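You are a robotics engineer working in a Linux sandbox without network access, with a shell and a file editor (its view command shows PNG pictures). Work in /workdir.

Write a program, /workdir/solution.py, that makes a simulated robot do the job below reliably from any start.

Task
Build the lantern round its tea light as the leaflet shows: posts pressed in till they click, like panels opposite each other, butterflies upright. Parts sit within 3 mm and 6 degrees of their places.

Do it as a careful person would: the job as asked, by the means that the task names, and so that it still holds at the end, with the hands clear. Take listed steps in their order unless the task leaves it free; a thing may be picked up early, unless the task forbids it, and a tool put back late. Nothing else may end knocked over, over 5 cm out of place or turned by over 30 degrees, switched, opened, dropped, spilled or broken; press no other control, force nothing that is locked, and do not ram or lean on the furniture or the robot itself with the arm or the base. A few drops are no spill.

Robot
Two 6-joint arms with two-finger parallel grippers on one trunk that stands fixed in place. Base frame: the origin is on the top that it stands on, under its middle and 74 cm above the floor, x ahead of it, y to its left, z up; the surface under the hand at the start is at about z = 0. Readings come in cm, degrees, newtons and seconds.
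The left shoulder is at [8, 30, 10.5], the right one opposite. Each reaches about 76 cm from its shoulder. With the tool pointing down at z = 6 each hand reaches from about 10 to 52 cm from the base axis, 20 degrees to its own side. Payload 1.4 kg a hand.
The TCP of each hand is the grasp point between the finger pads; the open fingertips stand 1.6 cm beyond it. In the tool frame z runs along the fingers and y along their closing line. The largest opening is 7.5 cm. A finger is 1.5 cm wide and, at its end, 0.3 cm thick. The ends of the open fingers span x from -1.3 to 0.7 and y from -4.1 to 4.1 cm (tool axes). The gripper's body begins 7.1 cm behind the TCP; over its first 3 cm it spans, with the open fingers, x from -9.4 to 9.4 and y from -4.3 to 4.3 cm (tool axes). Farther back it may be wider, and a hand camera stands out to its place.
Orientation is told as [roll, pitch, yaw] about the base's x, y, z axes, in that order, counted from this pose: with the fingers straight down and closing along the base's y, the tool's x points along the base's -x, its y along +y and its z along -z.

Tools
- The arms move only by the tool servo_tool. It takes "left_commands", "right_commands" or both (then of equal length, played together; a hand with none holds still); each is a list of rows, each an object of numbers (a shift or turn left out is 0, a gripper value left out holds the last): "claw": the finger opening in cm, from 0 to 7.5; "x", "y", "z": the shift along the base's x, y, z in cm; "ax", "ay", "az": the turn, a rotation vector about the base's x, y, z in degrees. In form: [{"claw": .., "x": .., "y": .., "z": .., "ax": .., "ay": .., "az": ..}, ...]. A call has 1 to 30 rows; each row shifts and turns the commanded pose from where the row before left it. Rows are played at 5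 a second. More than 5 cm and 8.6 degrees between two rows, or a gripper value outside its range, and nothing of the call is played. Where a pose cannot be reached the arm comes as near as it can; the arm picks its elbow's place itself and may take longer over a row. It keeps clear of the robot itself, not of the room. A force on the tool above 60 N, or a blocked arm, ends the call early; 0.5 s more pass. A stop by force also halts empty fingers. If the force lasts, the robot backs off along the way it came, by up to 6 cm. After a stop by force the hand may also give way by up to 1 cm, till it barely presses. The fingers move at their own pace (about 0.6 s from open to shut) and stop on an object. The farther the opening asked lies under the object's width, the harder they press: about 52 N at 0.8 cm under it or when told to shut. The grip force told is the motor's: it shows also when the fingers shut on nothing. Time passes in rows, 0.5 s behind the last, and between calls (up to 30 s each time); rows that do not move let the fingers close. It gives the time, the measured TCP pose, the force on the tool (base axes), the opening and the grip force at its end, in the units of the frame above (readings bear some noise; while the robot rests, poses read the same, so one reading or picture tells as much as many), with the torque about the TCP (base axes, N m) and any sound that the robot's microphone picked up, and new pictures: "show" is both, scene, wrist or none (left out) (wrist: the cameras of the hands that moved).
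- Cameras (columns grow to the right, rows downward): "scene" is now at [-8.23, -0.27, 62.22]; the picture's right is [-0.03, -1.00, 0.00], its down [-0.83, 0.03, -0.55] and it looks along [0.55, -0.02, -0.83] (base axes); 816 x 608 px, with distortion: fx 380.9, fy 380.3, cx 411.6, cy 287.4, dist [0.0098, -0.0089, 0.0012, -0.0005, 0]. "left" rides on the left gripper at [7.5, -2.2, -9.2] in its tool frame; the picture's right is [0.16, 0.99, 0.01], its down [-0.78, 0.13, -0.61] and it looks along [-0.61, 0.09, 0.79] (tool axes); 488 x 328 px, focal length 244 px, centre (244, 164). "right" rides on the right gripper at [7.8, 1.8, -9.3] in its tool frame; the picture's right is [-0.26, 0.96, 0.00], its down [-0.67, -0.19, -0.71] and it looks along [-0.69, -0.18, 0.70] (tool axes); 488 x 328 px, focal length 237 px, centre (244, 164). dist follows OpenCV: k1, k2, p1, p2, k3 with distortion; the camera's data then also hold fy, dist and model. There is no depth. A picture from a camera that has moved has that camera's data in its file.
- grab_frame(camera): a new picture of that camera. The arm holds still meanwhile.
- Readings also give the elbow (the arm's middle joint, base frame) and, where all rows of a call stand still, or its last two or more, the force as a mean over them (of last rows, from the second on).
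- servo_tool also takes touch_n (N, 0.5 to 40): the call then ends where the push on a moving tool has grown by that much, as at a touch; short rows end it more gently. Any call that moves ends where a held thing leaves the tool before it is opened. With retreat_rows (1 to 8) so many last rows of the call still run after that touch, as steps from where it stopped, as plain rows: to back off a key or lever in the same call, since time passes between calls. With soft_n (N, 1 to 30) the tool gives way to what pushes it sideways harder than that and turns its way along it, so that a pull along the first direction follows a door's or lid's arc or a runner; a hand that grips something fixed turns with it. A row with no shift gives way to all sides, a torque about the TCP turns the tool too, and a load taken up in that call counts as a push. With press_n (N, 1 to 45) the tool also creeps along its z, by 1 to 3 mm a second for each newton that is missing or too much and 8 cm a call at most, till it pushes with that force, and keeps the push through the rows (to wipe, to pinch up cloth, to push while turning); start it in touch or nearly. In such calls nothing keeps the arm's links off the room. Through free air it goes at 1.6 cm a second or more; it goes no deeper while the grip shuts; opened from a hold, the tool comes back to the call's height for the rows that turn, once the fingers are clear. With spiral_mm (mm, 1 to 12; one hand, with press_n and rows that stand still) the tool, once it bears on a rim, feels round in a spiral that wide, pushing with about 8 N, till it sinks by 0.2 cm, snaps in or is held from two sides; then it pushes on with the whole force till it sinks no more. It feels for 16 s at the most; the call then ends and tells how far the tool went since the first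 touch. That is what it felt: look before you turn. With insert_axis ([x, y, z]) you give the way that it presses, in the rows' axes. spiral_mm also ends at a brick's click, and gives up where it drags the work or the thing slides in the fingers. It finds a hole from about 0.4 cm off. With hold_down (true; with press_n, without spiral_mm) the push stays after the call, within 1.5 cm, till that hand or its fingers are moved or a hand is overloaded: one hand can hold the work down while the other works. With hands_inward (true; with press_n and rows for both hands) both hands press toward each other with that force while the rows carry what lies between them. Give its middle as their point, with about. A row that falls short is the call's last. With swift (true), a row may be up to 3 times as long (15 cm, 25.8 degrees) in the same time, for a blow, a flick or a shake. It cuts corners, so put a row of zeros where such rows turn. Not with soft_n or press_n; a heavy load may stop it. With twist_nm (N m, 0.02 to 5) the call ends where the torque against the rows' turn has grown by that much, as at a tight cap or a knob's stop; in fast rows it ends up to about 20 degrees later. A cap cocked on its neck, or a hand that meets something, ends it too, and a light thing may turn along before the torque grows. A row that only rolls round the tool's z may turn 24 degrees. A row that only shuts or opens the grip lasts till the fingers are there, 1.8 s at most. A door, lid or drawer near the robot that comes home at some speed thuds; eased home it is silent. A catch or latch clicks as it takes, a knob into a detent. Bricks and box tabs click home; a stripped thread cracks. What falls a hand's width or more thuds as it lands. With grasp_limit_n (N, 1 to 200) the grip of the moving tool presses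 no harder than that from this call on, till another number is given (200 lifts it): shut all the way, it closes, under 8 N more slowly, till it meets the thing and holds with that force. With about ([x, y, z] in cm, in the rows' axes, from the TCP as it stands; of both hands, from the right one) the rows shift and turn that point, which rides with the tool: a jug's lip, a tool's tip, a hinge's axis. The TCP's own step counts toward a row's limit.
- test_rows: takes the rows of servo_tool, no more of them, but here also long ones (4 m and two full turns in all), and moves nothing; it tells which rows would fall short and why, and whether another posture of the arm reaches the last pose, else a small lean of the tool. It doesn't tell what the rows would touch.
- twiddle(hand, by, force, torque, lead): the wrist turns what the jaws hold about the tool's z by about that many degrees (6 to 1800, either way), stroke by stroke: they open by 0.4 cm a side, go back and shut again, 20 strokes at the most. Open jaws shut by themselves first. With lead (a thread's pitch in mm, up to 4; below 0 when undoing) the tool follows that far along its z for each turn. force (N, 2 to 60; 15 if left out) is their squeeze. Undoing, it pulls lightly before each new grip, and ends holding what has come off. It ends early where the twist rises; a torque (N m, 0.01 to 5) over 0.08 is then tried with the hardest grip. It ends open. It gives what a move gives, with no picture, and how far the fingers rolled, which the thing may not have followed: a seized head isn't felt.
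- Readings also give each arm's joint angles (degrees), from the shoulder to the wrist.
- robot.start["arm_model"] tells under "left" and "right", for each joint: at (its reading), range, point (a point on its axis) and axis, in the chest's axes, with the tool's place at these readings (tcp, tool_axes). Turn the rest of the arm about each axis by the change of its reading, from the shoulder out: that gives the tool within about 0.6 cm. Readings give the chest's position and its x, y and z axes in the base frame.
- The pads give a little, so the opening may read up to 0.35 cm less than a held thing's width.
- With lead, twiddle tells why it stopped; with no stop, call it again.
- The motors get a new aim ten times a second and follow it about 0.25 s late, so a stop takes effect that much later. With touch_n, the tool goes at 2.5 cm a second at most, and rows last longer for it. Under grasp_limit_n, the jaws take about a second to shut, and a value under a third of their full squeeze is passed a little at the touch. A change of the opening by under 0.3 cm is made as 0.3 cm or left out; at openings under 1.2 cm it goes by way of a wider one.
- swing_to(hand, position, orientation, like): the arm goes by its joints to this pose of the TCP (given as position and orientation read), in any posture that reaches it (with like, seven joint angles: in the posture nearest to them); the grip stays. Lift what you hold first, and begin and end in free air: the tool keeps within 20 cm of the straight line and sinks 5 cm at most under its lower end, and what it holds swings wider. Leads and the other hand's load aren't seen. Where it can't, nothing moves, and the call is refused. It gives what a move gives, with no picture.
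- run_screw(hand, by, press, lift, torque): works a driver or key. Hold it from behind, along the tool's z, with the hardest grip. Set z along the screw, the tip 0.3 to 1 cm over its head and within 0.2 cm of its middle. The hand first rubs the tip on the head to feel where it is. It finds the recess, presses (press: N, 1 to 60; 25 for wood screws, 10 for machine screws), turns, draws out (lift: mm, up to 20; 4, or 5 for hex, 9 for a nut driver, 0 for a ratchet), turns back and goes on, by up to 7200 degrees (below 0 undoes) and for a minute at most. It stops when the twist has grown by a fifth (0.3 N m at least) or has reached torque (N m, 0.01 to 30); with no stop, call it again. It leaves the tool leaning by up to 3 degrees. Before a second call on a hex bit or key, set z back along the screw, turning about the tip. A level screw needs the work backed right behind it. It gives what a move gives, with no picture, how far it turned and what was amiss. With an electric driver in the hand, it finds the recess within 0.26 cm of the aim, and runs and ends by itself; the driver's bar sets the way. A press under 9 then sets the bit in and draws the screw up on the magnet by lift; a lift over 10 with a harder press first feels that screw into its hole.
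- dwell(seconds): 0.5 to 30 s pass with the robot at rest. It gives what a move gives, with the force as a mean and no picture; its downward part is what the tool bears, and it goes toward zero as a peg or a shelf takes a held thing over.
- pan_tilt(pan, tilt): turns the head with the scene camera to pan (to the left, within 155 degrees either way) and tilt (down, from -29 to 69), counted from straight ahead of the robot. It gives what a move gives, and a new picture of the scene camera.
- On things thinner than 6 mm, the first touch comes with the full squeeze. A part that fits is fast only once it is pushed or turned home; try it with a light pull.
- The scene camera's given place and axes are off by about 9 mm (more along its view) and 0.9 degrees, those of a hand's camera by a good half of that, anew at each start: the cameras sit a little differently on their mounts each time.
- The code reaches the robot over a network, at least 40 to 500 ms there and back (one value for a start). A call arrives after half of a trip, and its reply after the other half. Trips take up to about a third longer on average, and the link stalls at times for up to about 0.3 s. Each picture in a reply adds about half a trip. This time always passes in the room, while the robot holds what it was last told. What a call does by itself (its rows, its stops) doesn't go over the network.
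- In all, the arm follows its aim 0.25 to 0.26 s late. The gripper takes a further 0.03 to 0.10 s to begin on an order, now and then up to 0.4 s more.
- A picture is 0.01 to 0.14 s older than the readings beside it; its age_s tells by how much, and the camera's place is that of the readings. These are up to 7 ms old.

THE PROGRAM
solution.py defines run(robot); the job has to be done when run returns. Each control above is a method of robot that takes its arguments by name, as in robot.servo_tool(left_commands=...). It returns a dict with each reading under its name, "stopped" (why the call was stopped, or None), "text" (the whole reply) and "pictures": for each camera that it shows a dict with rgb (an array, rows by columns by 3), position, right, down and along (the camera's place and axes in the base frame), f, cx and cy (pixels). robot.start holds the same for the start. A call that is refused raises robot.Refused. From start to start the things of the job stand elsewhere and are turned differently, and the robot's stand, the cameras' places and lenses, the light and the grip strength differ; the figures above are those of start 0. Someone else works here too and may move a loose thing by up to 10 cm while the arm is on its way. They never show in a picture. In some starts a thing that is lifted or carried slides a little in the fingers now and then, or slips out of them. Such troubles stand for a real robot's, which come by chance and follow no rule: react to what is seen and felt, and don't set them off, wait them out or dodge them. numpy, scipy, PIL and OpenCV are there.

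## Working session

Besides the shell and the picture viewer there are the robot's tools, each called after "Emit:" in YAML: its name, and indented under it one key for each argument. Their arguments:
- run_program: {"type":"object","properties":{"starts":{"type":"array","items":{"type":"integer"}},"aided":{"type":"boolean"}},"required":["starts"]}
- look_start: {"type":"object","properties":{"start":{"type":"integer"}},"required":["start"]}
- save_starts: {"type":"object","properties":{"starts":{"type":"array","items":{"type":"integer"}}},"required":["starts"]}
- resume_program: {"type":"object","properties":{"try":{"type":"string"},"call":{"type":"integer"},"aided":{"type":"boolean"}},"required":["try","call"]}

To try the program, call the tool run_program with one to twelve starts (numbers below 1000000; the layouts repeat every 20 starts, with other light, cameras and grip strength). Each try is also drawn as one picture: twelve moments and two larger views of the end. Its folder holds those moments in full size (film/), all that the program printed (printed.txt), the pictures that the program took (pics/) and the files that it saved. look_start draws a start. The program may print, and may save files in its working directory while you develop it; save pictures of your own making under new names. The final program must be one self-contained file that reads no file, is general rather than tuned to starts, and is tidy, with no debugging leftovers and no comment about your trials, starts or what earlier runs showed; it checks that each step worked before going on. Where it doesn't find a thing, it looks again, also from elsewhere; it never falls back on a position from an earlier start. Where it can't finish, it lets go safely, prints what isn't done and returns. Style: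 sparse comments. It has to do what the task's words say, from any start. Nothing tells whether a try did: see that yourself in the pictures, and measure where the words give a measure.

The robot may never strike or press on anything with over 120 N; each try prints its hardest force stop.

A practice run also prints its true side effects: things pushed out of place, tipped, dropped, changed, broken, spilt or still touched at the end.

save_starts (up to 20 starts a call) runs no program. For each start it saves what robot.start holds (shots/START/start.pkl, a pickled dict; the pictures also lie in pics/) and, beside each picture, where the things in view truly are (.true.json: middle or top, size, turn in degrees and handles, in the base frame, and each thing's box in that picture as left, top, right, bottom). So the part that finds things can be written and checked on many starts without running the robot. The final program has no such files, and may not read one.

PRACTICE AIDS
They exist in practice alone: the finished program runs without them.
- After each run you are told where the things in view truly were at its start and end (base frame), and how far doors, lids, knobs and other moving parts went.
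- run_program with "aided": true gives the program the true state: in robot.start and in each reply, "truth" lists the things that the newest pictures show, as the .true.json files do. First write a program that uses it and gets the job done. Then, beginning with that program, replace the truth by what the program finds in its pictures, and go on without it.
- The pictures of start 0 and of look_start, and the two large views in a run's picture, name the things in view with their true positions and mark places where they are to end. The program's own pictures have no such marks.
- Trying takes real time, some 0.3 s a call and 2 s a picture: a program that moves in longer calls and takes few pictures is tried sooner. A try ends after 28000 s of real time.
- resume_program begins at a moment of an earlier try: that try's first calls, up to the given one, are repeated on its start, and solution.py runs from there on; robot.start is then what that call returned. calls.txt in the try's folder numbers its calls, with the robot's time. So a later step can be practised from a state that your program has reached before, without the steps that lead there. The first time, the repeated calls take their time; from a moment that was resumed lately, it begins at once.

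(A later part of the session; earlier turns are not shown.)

Emit:
run_program:
  starts: [1,2,5,7,9,12,14,17]
  aided: true

```text
start 1: the program ran to its end; ended at 1126 s after 519 calls; force stops 0; side effects: none; picture: runs/022_start1/film.png
truly, at the start (base frame, cm): square lantern base middle [20.6, -10.6, 0.5], turned -15.0 degrees; teal butterfly panel middle [11.7, 13.4, 4.7], turned -78.0 degrees; purple flower panel middle [15.7, 14.2, 4.7], turned -78.0 degrees; teal butterfly panel middle [19.6, 15.0, 4.7], turned -78.0 degrees; purple flower panel middle [23.5, 15.8, 4.7], turned -78.0 degrees; white wax tea light middle [22.8, -21.6, 1.3], turned 20.0 degrees; lantern roof middle [33.3, -29.6, 3.2], turned -41.0 degrees; grooved post middle [12.9, 6.6, 4.7], turned -64.0 degrees; grooved post middle [16.8, 7.4, 4.7], turned 140.0 degrees; grooved post middle [20.8, 8.3, 4.7], turned -144.0 degrees; grooved post middle [24.7, 9.1, 4.7], turned 130.0 degrees; roof board middle [27.5, -26.1, 0.1], turned -85.0 degrees; lantern leaflet middle [47.2, -4.5, 11.9], turned -72.0 degrees; panel rack middle [17.9, 12.3, 0.7], turned -78.0 degrees; pink napkin middle [37.7, -57.1, 1.1], its own corners [[34.7, -61.0, -0.4], [28.2, -56.2, -0.4], [31.6, -47.2, -0.4], [50.4, -63.1, -0.4]], 32% lying open
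truly, at the end (base frame, cm): square lantern base middle [20.6, -10.6, 0.5], turned -14.0 degrees; teal butterfly panel middle [11.8, 13.4, 4.7], turned -78.0 degrees; purple flower panel middle [15.7, 14.2, 4.7], turned -78.0 degrees; teal butterfly panel middle [19.6, 15.0, 4.7], turned -78.0 degrees; purple flower panel middle [23.5, 15.8, 4.7], turned -78.0 degrees; white wax tea light middle [20.6, -10.7, 1.7], turned 40.0 degrees; lantern roof middle [33.3, -29.6, 3.2], turned -41.0 degrees; grooved post middle [25.0, -8.0, 4.8], turned -15.0 degrees; grooved post middle [16.2, -13.2, 4.8], turned 76.0 degrees; grooved post middle [20.9, -0.5, 4.3], turned -136.0 degrees; grooved post middle [23.2, -15.0, 4.8], turned 166.0 degrees; roof board middle [27.5, -26.1, 0.1], turned -85.0 degrees; pink napkin middle [37.7, -57.1, 1.1], its own corners [[34.7, -61.0, -0.4], [28.2, -56.2, -0.4], [31.6, -47.2, -0.4], [50.4, -63.1, -0.4]], 32% lying open; panel rack middle [17.9, 12.3, 0.7], turned -78.0 degrees
Stopped: the fallen post is not to be found. Not built in: post, teal panel, teal panel, purple panel, purple panel, roof.

start 2: the program ran to its end; ended at 1268 s after 555 calls; force stops 0; side effects: none; picture: runs/022_start2/film.png
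truly, at the start (base frame, cm): square lantern base middle [28.0, -1.0, 0.9], turned 39.0 degrees; teal butterfly panel middle [27.4, 18.2, 5.0], turned -91.0 degrees; purple flower panel middle [23.3, 18.3, 5.0], turned -91.0 degrees; teal butterfly panel middle [31.2, 18.1, 5.0], turned -91.0 degrees; purple flower panel middle [35.1, 18.0, 5.0], turned -91.0 degrees; white wax tea light middle [25.4, -19.1, 1.7], turned 39.0 degrees; lantern roof middle [37.3, -16.7, 3.3], turned 100.0 degrees; grooved post middle [23.1, 11.5, 5.0], turned -94.0 degrees; grooved post middle [27.1, 11.4, 5.0], turned -59.0 degrees; grooved post middle [31.0, 11.3, 5.0], turned -107.0 degrees; grooved post middle [35.0, 11.2, 5.0], turned -66.0 degrees; roof board middle [29.5, -22.5, 0.4], turned -87.0 degrees; panel rack middle [29.1, 15.9, 1.0], turned -91.0 degrees; lantern leaflet middle [52.9, 6.1, 12.6], turned -88.0 degrees; pink napkin middle [33.1, -55.3, 1.5], its own corners [[29.3, -58.4, 0.0], [24.0, -52.4, 0.0], [29.2, -44.3, 0.0], [44.2, -63.8, 0.0]], 32% lying open
truly, at the end (base frame, cm): square lantern base middle [28.1, -1.1, 0.9], turned 39.0 degrees; teal butterfly panel middle [27.5, 18.2, 5.0], turned -91.0 degrees; purple flower panel middle [23.3, 18.3, 5.0], turned -91.0 degrees; teal butterfly panel middle [31.2, 18.1, 5.0], turned -91.0 degrees; purple flower panel middle [35.1, 18.0, 5.0], turned -91.0 degrees; white wax tea light middle [28.0, -1.2, 2.1], turned 27.0 degrees; lantern roof middle [37.3, -16.7, 3.3], turned 100.0 degrees; grooved post middle [33.1, -1.6, 5.1], turned -141.0 degrees; grooved post middle [28.0, 2.3, 2.0], turned 63.0 degrees; grooved post middle [28.6, 3.9, 5.1], turned -141.0 degrees; grooved post middle [27.6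, -6.1, 5.1], turned -142.0 degrees; pink napkin middle [33.1, -55.3, 1.5], its own corners [[29.3, -58.4, 0.0], [24.0, -52.4, 0.0], [29.2, -44.3, 0.0], [44.2, -63.8, 0.0]], 32% lying open; roof board middle [29.5, -22.5, 0.4], turned -87.0 degrees; panel rack middle [29.1, 15.9, 1.0], turned -91.0 degrees
Stopped: the fallen post is not to be found. Not built in: post, teal panel, teal panel, purple panel, purple panel, roof.

start 5: the program ran to its end; ended at 967 s after 434 calls; force stops 0; side effects: ln light was dropped, not set down; picture: runs/022_start5/film.png
truly, at the start (base frame, cm): square lantern base middle [20.5, -12.8, 0.3], turned 77.0 degrees; teal butterfly panel middle [22.1, 12.8, 4.4], turned -99.0 degrees; purple flower panel middle [25.9, 12.2, 4.4], turned -99.0 degrees; teal butterfly panel middle [29.6, 11.6, 4.4], turned -99.0 degrees; purple flower panel middle [33.4, 11.0, 4.4], turned -99.0 degrees; white wax tea light middle [14.5, -29.9, 1.3], turned -19.0 degrees; lantern roof middle [26.3, -34.0, 3.2], turned 91.0 degrees; grooved post middle [21.1, 6.2, 4.4], turned 178.0 degrees; grooved post middle [24.9, 5.6, 4.4], turned -12.0 degrees; grooved post middle [28.7, 5.0, 4.4], turned -161.0 degrees; grooved post middle [32.6, 4.4, 4.4], turned -116.0 degrees; roof board middle [22.1, -29.5, 0.0], turned -97.0 degrees; lantern leaflet middle [51.9, -9.6, 12.6], turned -95.0 degrees; panel rack middle [27.5, 9.7, 0.5], turned -99.0 degrees; pink napkin middle [20.7, -61.1, 1.0], its own corners [[16.5, -63.6, -0.5], [12.2, -56.8, -0.5], [18.7, -49.7, -0.5], [30.3, -71.3, -0.5]], 32% lying open
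truly, at the end (base frame, cm): square lantern base middle [20.5, -12.8, 0.3], turned 77.0 degrees; teal butterfly panel middle [22.1, 12.8, 4.4], turned -99.0 degrees; purple flower panel middle [25.9, 12.2, 4.4], turned -99.0 degrees; teal butterfly panel middle [29.6, 11.6, 4.4], turned -99.0 degrees; purple flower panel middle [33.4, 11.0, 4.4], turned -99.0 degrees; white wax tea light middle [28.9, -19.7, 0.1], turned 47.0 degrees; lantern roof middle [26.6, -34.0, 3.2], turned 91.0 degrees; grooved post middle [21.1, 6.2, 4.4], turned 178.0 degrees; grooved post middle [24.9, 5.6, 4.4], turned -12.0 degrees; grooved post middle [28.7, 5.0, 4.4], turned -161.0 degrees; grooved post middle [32.6, 4.4, 4.4], turned -116.0 degrees; roof board middle [22.1, -29.5, 0.0], turned -97.0 degrees; pink napkin middle [20.7, -61.1, 1.0], its own corners [[16.5, -63.6, -0.5], [12.2, -56.8, -0.5], [18.7, -49.7, -0.5], [30.3, -71.3, -0.5]], 32% lying open; panel rack middle [27.5, 9.7, 0.5], turned -99.0 degrees; lantern leaflet middle [51.9, -9.6, 12.6], turned -95.0 degrees
Stopped: the tea light is no longer where it was. Not built in: tea light, post, post, post, post, teal panel, teal panel, purple panel, purple panel, roof.

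start 7: the program ran to its end; ended at 1055 s after 581 calls; force stops 0; side effects: none; picture: runs/022_start7/film.png
truly, at the start (base frame, cm): square lantern base middle [30.5, -13.5, 0.6], turned 11.0 degrees; teal butterfly panel middle [29.1, 10.3, 4.7], turned -114.0 degrees; purple flower panel middle [32.7, 8.7, 4.7], turned -114.0 degrees; teal butterfly panel middle [36.2, 7.1, 4.7], turned -114.0 degrees; purple flower panel middle [39.8, 5.5, 4.7], turned -114.0 degrees; white wax tea light middle [23.4, -27.6, 1.4], turned -126.0 degrees; lantern roof middle [34.0, -30.5, 3.3], turned -141.0 degrees; grooved post middle [26.2, 4.2, 4.7], turned 130.0 degrees; grooved post middle [29.8, 2.6, 4.7], turned -154.0 degrees; grooved post middle [33.3, 1.1, 4.7], turned -83.0 degrees; grooved post middle [36.9, -0.5, 4.7], turned 36.0 degrees; roof board middle [29.0, -29.6, 0.2], turned -99.0 degrees; lantern leaflet middle [58.2, -15.1, 12.1], turned -92.0 degrees; panel rack middle [33.4, 6.0, 0.8], turned -114.0 degrees; pink napkin middle [26.6, -64.2, 1.2], its own corners [[22.4, -66.7, -0.3], [18.0, -60.0, -0.3], [24.4, -52.8, -0.3], [36.3, -74.3, -0.3]], 32% lying open
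truly, at the end (base frame, cm): square lantern base middle [30.5, -13.5, 0.6], turned 11.0 degrees; teal butterfly panel middle [28.8, 1.8, 0.8], turned -132.0 degrees; purple flower panel middle [32.0, 9.1, 4.7], turned -114.0 degrees; teal butterfly panel middle [35.5, 7.5, 4.7], turned -114.0 degrees; purple flower panel middle [39.1, 5.9, 4.7], turned -114.0 degrees; white wax tea light middle [30.5, -13.5, 1.8], turned -119.0 degrees; lantern roof middle [34.0, -30.5, 3.3], turned -141.0 degrees; grooved post middle [34.6, -16.3, 4.8], turned 11.0 degrees; grooved post middle [27.7, -17.6, 4.8], turned -168.0 degrees; grooved post middle [33.3, -9.3, 4.8], turned -79.0 degrees; grooved post middle [26.3, -10.7, 4.8], turned 11.0 degrees; roof board middle [29.0, -29.6, 0.2], turned -99.0 degrees; pink napkin middle [26.6, -64.2, 1.2], its own corners [[22.4, -66.7, -0.3], [18.0, -60.0, -0.3], [24.4, -52.8, -0.3], [36.3, -74.3, -0.3]], 32% lying open; panel rack middle [33.2, 6.1, 0.8], turned -114.0 degrees; lantern leaflet middle [58.2, -15.1, 12.1], turned -92.0 degrees
Stopped: the fallen teal panel lies where it cannot be picked up. Not built in: teal panel, teal panel, purple panel, purple panel, roof.

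start 9: the program ran to its end; ended at 905 s after 369 calls; force stops 0; side effects: none; picture: runs/022_start9/film.png
truly, at the start (base frame, cm): square lantern base middle [26.3, -6.1, 0.4], turned -13.0 degrees; teal butterfly panel middle [27.8, 15.9, 4.8], turned -107.0 degrees; purple flower panel middle [31.8, 14.7, 4.8], turned -107.0 degrees; teal butterfly panel middle [35.9, 13.5, 4.8], turned -107.0 degrees; purple flower panel middle [39.9, 12.3, 4.8], turned -107.0 degrees; white wax tea light middle [27.1, -25.8, 1.4], turned 37.0 degrees; lantern roof middle [35.6, -21.8, 3.4], turned -171.0 degrees; grooved post middle [25.5, 9.1, 4.8], turned 19.0 degrees; grooved post middle [29.5, 7.9, 4.8], turned 106.0 degrees; grooved post middle [33.6, 6.7, 4.8], turned -149.0 degrees; grooved post middle [37.6, 5.5, 4.8], turned -152.0 degrees; roof board middle [30.0, -22.5, 0.0], turned -91.0 degrees; panel rack middle [32.9, 11.9, 0.5], turned -107.0 degrees; lantern leaflet middle [55.1, 4.9, 11.9], turned -89.0 degrees; pink napkin middle [30.0, -57.4, 0.9], its own corners [[26.0, -60.2, -0.6], [21.2, -53.7, -0.6], [27.2, -46.1, -0.6], [40.3, -66.9, -0.6]], 32% lying open
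truly, at the end (base frame, cm): square lantern base middle [26.3, -6.1, 0.4], turned -13.0 degrees; teal butterfly panel middle [27.8, 15.9, 4.8], turned -107.0 degrees; purple flower panel middle [31.8, 14.7, 4.8], turned -107.0 degrees; teal butterfly panel middle [35.9, 13.5, 4.8], turned -107.0 degrees; purple flower panel middle [39.9, 12.3, 4.8], turned -107.0 degrees; white wax tea light middle [28.6, -13.1, 1.3], turned -2.0 degrees; lantern roof middle [35.6, -21.8, 3.4], turned -171.0 degrees; grooved post middle [25.5, 9.1, 4.8], turned 19.0 degrees; grooved post middle [29.5, 7.9, 4.8], turned 106.0 degrees; grooved post middle [33.6, 6.7, 4.8], turned -149.0 degrees; grooved post middle [37.6, 5.5, 4.8], turned -152.0 degrees; pink napkin middle [30.0, -57.4, 0.9], its own corners [[26.0, -60.2, -0.6], [21.2, -53.7, -0.6], [27.2, -46.1, -0.6], [40.3, -66.9, -0.6]], 32% lying open; roof board middle [30.0, -22.5, 0.0], turned -91.0 degrees; panel rack middle [32.9, 11.9, 0.5], turned -107.0 degrees
Stopped: the tea light is not to be found. Not built in: tea light, post, post, post, post, teal panel, teal panel, purple panel, purple panel, roof.

start 12: the program ran to its end; ended at 2032 s after 912 calls; force stops 0; side effects: none; picture: runs/022_start12/film.png
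truly, at the start (base frame, cm): square lantern base middle [27.0, -9.3, 0.6], turned 72.0 degrees; teal butterfly panel middle [24.5, 10.4, 4.9], turned -95.0 degrees; purple flower panel middle [28.5, 10.0, 4.9], turned -95.0 degrees; teal butterfly panel middle [32.6, 9.7, 4.9], turned -95.0 degrees; purple flower panel middle [36.7, 9.3, 4.9], turned -95.0 degrees; white wax tea light middle [27.7, -22.5, 1.6], turned 101.0 degrees; lantern roof middle [38.4, -30.1, 3.6], turned 89.0 degrees; grooved post middle [23.6, 3.5, 4.9], turned -116.0 degrees; grooved post middle [27.7, 3.1, 4.9], turned -30.0 degrees; grooved post middle [31.8, 2.7, 4.9], turned 71.0 degrees; grooved post middle [35.8, 2.3, 4.9], turned 22.0 degrees; roof board middle [33.7, -25.3, 0.3], turned -76.0 degrees; panel rack middle [30.1, 7.6, 0.8], turned -95.0 degrees; lantern leaflet middle [57.7, -5.7, 12.2], turned -72.0 degrees; pink napkin middle [40.2, -60.7, 1.2], its own corners [[36.7, -64.1, -0.3], [30.9, -58.6, -0.3], [35.3, -50.1, -0.3], [52.0, -68.1, -0.3]], 32% lying open
truly, at the end (base frame, cm): square lantern base middle [27.0, -9.3, 0.6], turned 72.0 degrees; teal butterfly panel middle [30.6, -10.4, 5.3], turned -108.0 degrees; purple flower panel middle [28.7, 10.0, 4.9], turned -95.0 degrees; teal butterfly panel middle [23.6, -8.1, 5.3], turned -108.0 degrees; purple flower panel middle [27.0, 7.2, 3.9], turned 13.0 degrees; white wax tea light middle [27.1, -9.3, 1.9], turned 86.0 degrees; lantern roof middle [38.4, -30.1, 3.6], turned 89.0 degrees; grooved post middle [29.4, -13.9, 5.0], turned -108.0 degrees; grooved post middle [24.6, -4.6, 5.0], turned -18.0 degrees; grooved post middle [22.4, -11.7, 5.0], turned 162.0 degrees; grooved post middle [31.7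, -6.9, 5.0], turned 74.0 degrees; roof board middle [33.7, -25.3, 0.3], turned -76.0 degrees; pink napkin middle [40.2, -60.7, 1.2], its own corners [[36.7, -64.1, -0.3], [30.9, -58.6, -0.3], [35.3, -50.1, -0.3], [52.0, -68.1, -0.3]], 32% lying open; panel rack middle [30.1, 7.6, 0.8], turned -95.0 degrees
Stopped: the fallen purple panel lies where it cannot be picked up. Not built in: purple panel, purple panel, roof.

start 14: the program ran to its end; ended at 1173 s after 433 calls; force stops 0; side effects: none; picture: runs/022_start14/film.png
truly, at the start (base frame, cm): square lantern base middle [28.0, -4.9, 0.0], turned 11.0 degrees; teal butterfly panel middle [16.1, 11.2, 4.2], turned -75.0 degrees; purple flower panel middle [20.0, 12.3, 4.2], turned -75.0 degrees; teal butterfly panel middle [23.9, 13.3, 4.2], turned -75.0 degrees; purple flower panel middle [27.8, 14.4, 4.2], turned -75.0 degrees; white wax tea light middle [28.0, -17.4, 1.0], turned 94.0 degrees; lantern roof middle [38.7, -16.1, 2.6], turned -49.0 degrees; grooved post middle [18.1, 4.6, 4.2], turned -23.0 degrees; grooved post middle [22.0, 5.6, 4.2], turned 159.0 degrees; grooved post middle [25.9, 6.7, 4.2], turned 67.0 degrees; grooved post middle [29.8, 7.7, 4.2], turned 118.0 degrees; roof board middle [31.8, -21.3, -0.4], turned -95.0 degrees; panel rack middle [22.8, 10.6, 0.1], turned -75.0 degrees; pink napkin middle [39.0, -56.2, 0.6], its own corners [[35.8, -59.9, -0.9], [29.5, -55.0, -0.9], [33.3, -46.1, -0.9], [51.5, -62.6, -0.9]], 32% lying open; lantern leaflet middle [54.5, -1.2, 11.7], turned -83.0 degrees
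truly, at the end (base frame, cm): square lantern base middle [28.0, -4.9, 0.0], turned 11.0 degrees; teal butterfly panel middle [16.1, 11.2, 4.2], turned -75.0 degrees; purple flower panel middle [20.0, 12.2, 4.2], turned -75.0 degrees; teal butterfly panel middle [23.9, 13.3, 4.2], turned -75.0 degrees; purple flower panel middle [27.7, 14.3, 4.2], turned -75.0 degrees; white wax tea light middle [27.9, -5.1, 1.2], turned 107.0 degrees; lantern roof middle [38.7, -16.1, 2.6], turned -49.0 degrees; grooved post middle [32.3, -7.8, 4.3], turned -169.0 degrees; grooved post middle [27.8, 1.2, 1.5], turned 80.0 degrees; grooved post middle [30.9, -0.7, 4.3], turned 11.0 degrees; grooved post middle [25.1, -9.2, 4.3], turned 12.0 degrees; pink napkin middle [39.0, -56.2, 0.6], its own corners [[35.8, -59.9, -0.9], [29.5, -55.0, -0.9], [33.3, -46.1, -0.9], [51.5, -62.6, -0.9]], 32% lying open; roof board middle [31.8, -21.3, -0.4], turned -95.0 degrees; panel rack middle [22.8, 10.6, 0.1], turned -75.0 degrees
Stopped: the fallen post is not to be found. Not built in: post, teal panel, teal panel, purple panel, purple panel, roof.

start 17: the program ran to its end; ended at 586 s after 303 calls; force stops 0; side effects: none; picture: runs/022_start17/film.png
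truly, at the start (base frame, cm): square lantern base middle [24.5, -0.2, 0.4], turned -120.0 degrees; teal butterfly panel middle [24.0, 20.8, 4.7], turned -93.0 degrees; purple flower panel middle [28.2, 20.6, 4.7], turned -93.0 degrees; teal butterfly panel middle [32.3, 20.4, 4.7], turned -93.0 degrees; purple flower panel middle [36.3, 20.2, 4.7], turned -93.0 degrees; white wax tea light middle [25.7, -25.0, 1.2], turned 179.0 degrees; lantern roof middle [21.3, -17.8, 3.2], turned 84.0 degrees; grooved post middle [23.5, 13.7, 4.7], turned -49.0 degrees; grooved post middle [27.6, 13.5, 4.7], turned 72.0 degrees; grooved post middle [31.8, 13.3, 4.7], turned -4.0 degrees; grooved post middle [35.9, 13.1, 4.7], turned 171.0 degrees; panel rack middle [29.9, 18.1, 0.5], turned -93.0 degrees; roof board middle [22.0, -19.3, -0.1], turned -94.0 degrees; lantern leaflet middle [54.3, -7.8, 11.8], turned -105.0 degrees; pink napkin middle [23.2, -51.9, 0.9], its own corners [[19.0, -54.4, -0.6], [14.7, -47.7, -0.6], [21.0, -40.5, -0.6], [33.0, -62.0, -0.6]], 32% lying open
truly, at the end (base frame, cm): square lantern base middle [24.5, -0.2, 0.4], turned -120.0 degrees; teal butterfly panel middle [24.7, 21.9, 4.7], turned -97.0 degrees; purple flower panel middle [28.5, 21.5, 4.7], turned -97.0 degrees; teal butterfly panel middle [35.6, 20.6, 4.4], turned -97.0 degrees; purple flower panel middle [37.1, 20.5, 4.7], turned -97.0 degrees; white wax tea light middle [24.4, -0.3, 1.6], turned -96.0 degrees; lantern roof middle [21.3, -17.8, 3.2], turned 84.0 degrees; grooved post middle [23.1, 4.9, 4.8], turned -29.0 degrees; grooved post middle [29.6, 1.2, 4.8], turned -121.0 degrees; grooved post middle [25.9, -5.4, 4.8], turned -30.0 degrees; grooved post middle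 [19.3, -1.6, 4.8], turned 150.0 degrees; pink napkin middle [23.2, -51.9, 0.9], its own corners [[19.0, -54.4, -0.6], [14.7, -47.7, -0.6], [21.0, -40.5, -0.6], [33.0, -62.0, -0.6]], 32% lying open; panel rack middle [30.3, 18.9, 0.5], turned -97.0 degrees; roof board middle [22.0, -19.3, -0.1], turned -94.0 degrees
Stopped: no hand camera can get a view. Not built in: teal panel, teal panel, purple panel, purple panel, roof.
```

```bash
cd /workdir; ls; wc -l src/*.py; cat build.sh; cp -r src src_v6 2>/dev/null; ls runs | tail -12
```

```text
a1.py
a2.py
a3.py
a4.py
a5.py
a6.py
a7.py
a8.py
build.sh
dl.py
e1.py
ed.py
held.pkl
lib.py
mont.py
out.txt
pics
plot.py
posts.pkl
runs
s1.py
s2.py
seg.sh
shots
solution.py
src
src_v1
src_v2
src_v3
src_v4
src_v5
start0
survey.py
t1.py
t10.py
t11.py
t12.py
t13.py
t14.py
t15.py
t16.py
t17.py
t18.py
t19.py
t2.py
t20.py
t21.py
t22.py
t23.py
t24.py
t25.py
t26.py
t27.py
t28.py
t29.py
t3.py
t30.py
t31.py
t32.py
t33.py
t34.py
t35.py
t36.py
t37.py
t38.py
t39.py
t4.py
t40.py
t41.py
t42.py
t43.py
t5.py
t6.py
t7.py
t8.py
t9.py
v
v1.py
v2.py
v3.py
v4.py
   290 src/arm.py
   163 src/calib.py
    27 src/dev.py
    22 src/drop1.py
    16 src/drop2.py
    49 src/ex1.py
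    55 src/ex2.py
    57 src/ex3.py
    12 src/ex4.py
   125 src/exA.py
   129 src/fit.py
   733 src/job.py
   125 src/kin.py
    23 src/kin0.py
     4 src/m1.py
    63 src/m2.py
   128 src/m3.py
   474 src/things.py
   202 src/view.py
  2697 total
#!/bin/bash
cd /workdir
cat src/{kin,view,calib,fit,things,arm,job}.py > /tmp/all.py
if [ "$1" = final ]; then grep -vE '^\s*trace(_[a-z]+)?\(' /tmp/all.py > solution.py; else cat /tmp/all.py src/dev.py ${1:+src/$1.py} > solution.py; fi
python3 -c "import solution" && wc -l solution.py
021_start0
021_start11
021_start3
021_start7
022_start1
022_start12
022_start14
022_start17
022_start2
022_start5
022_start7
022_start9
```

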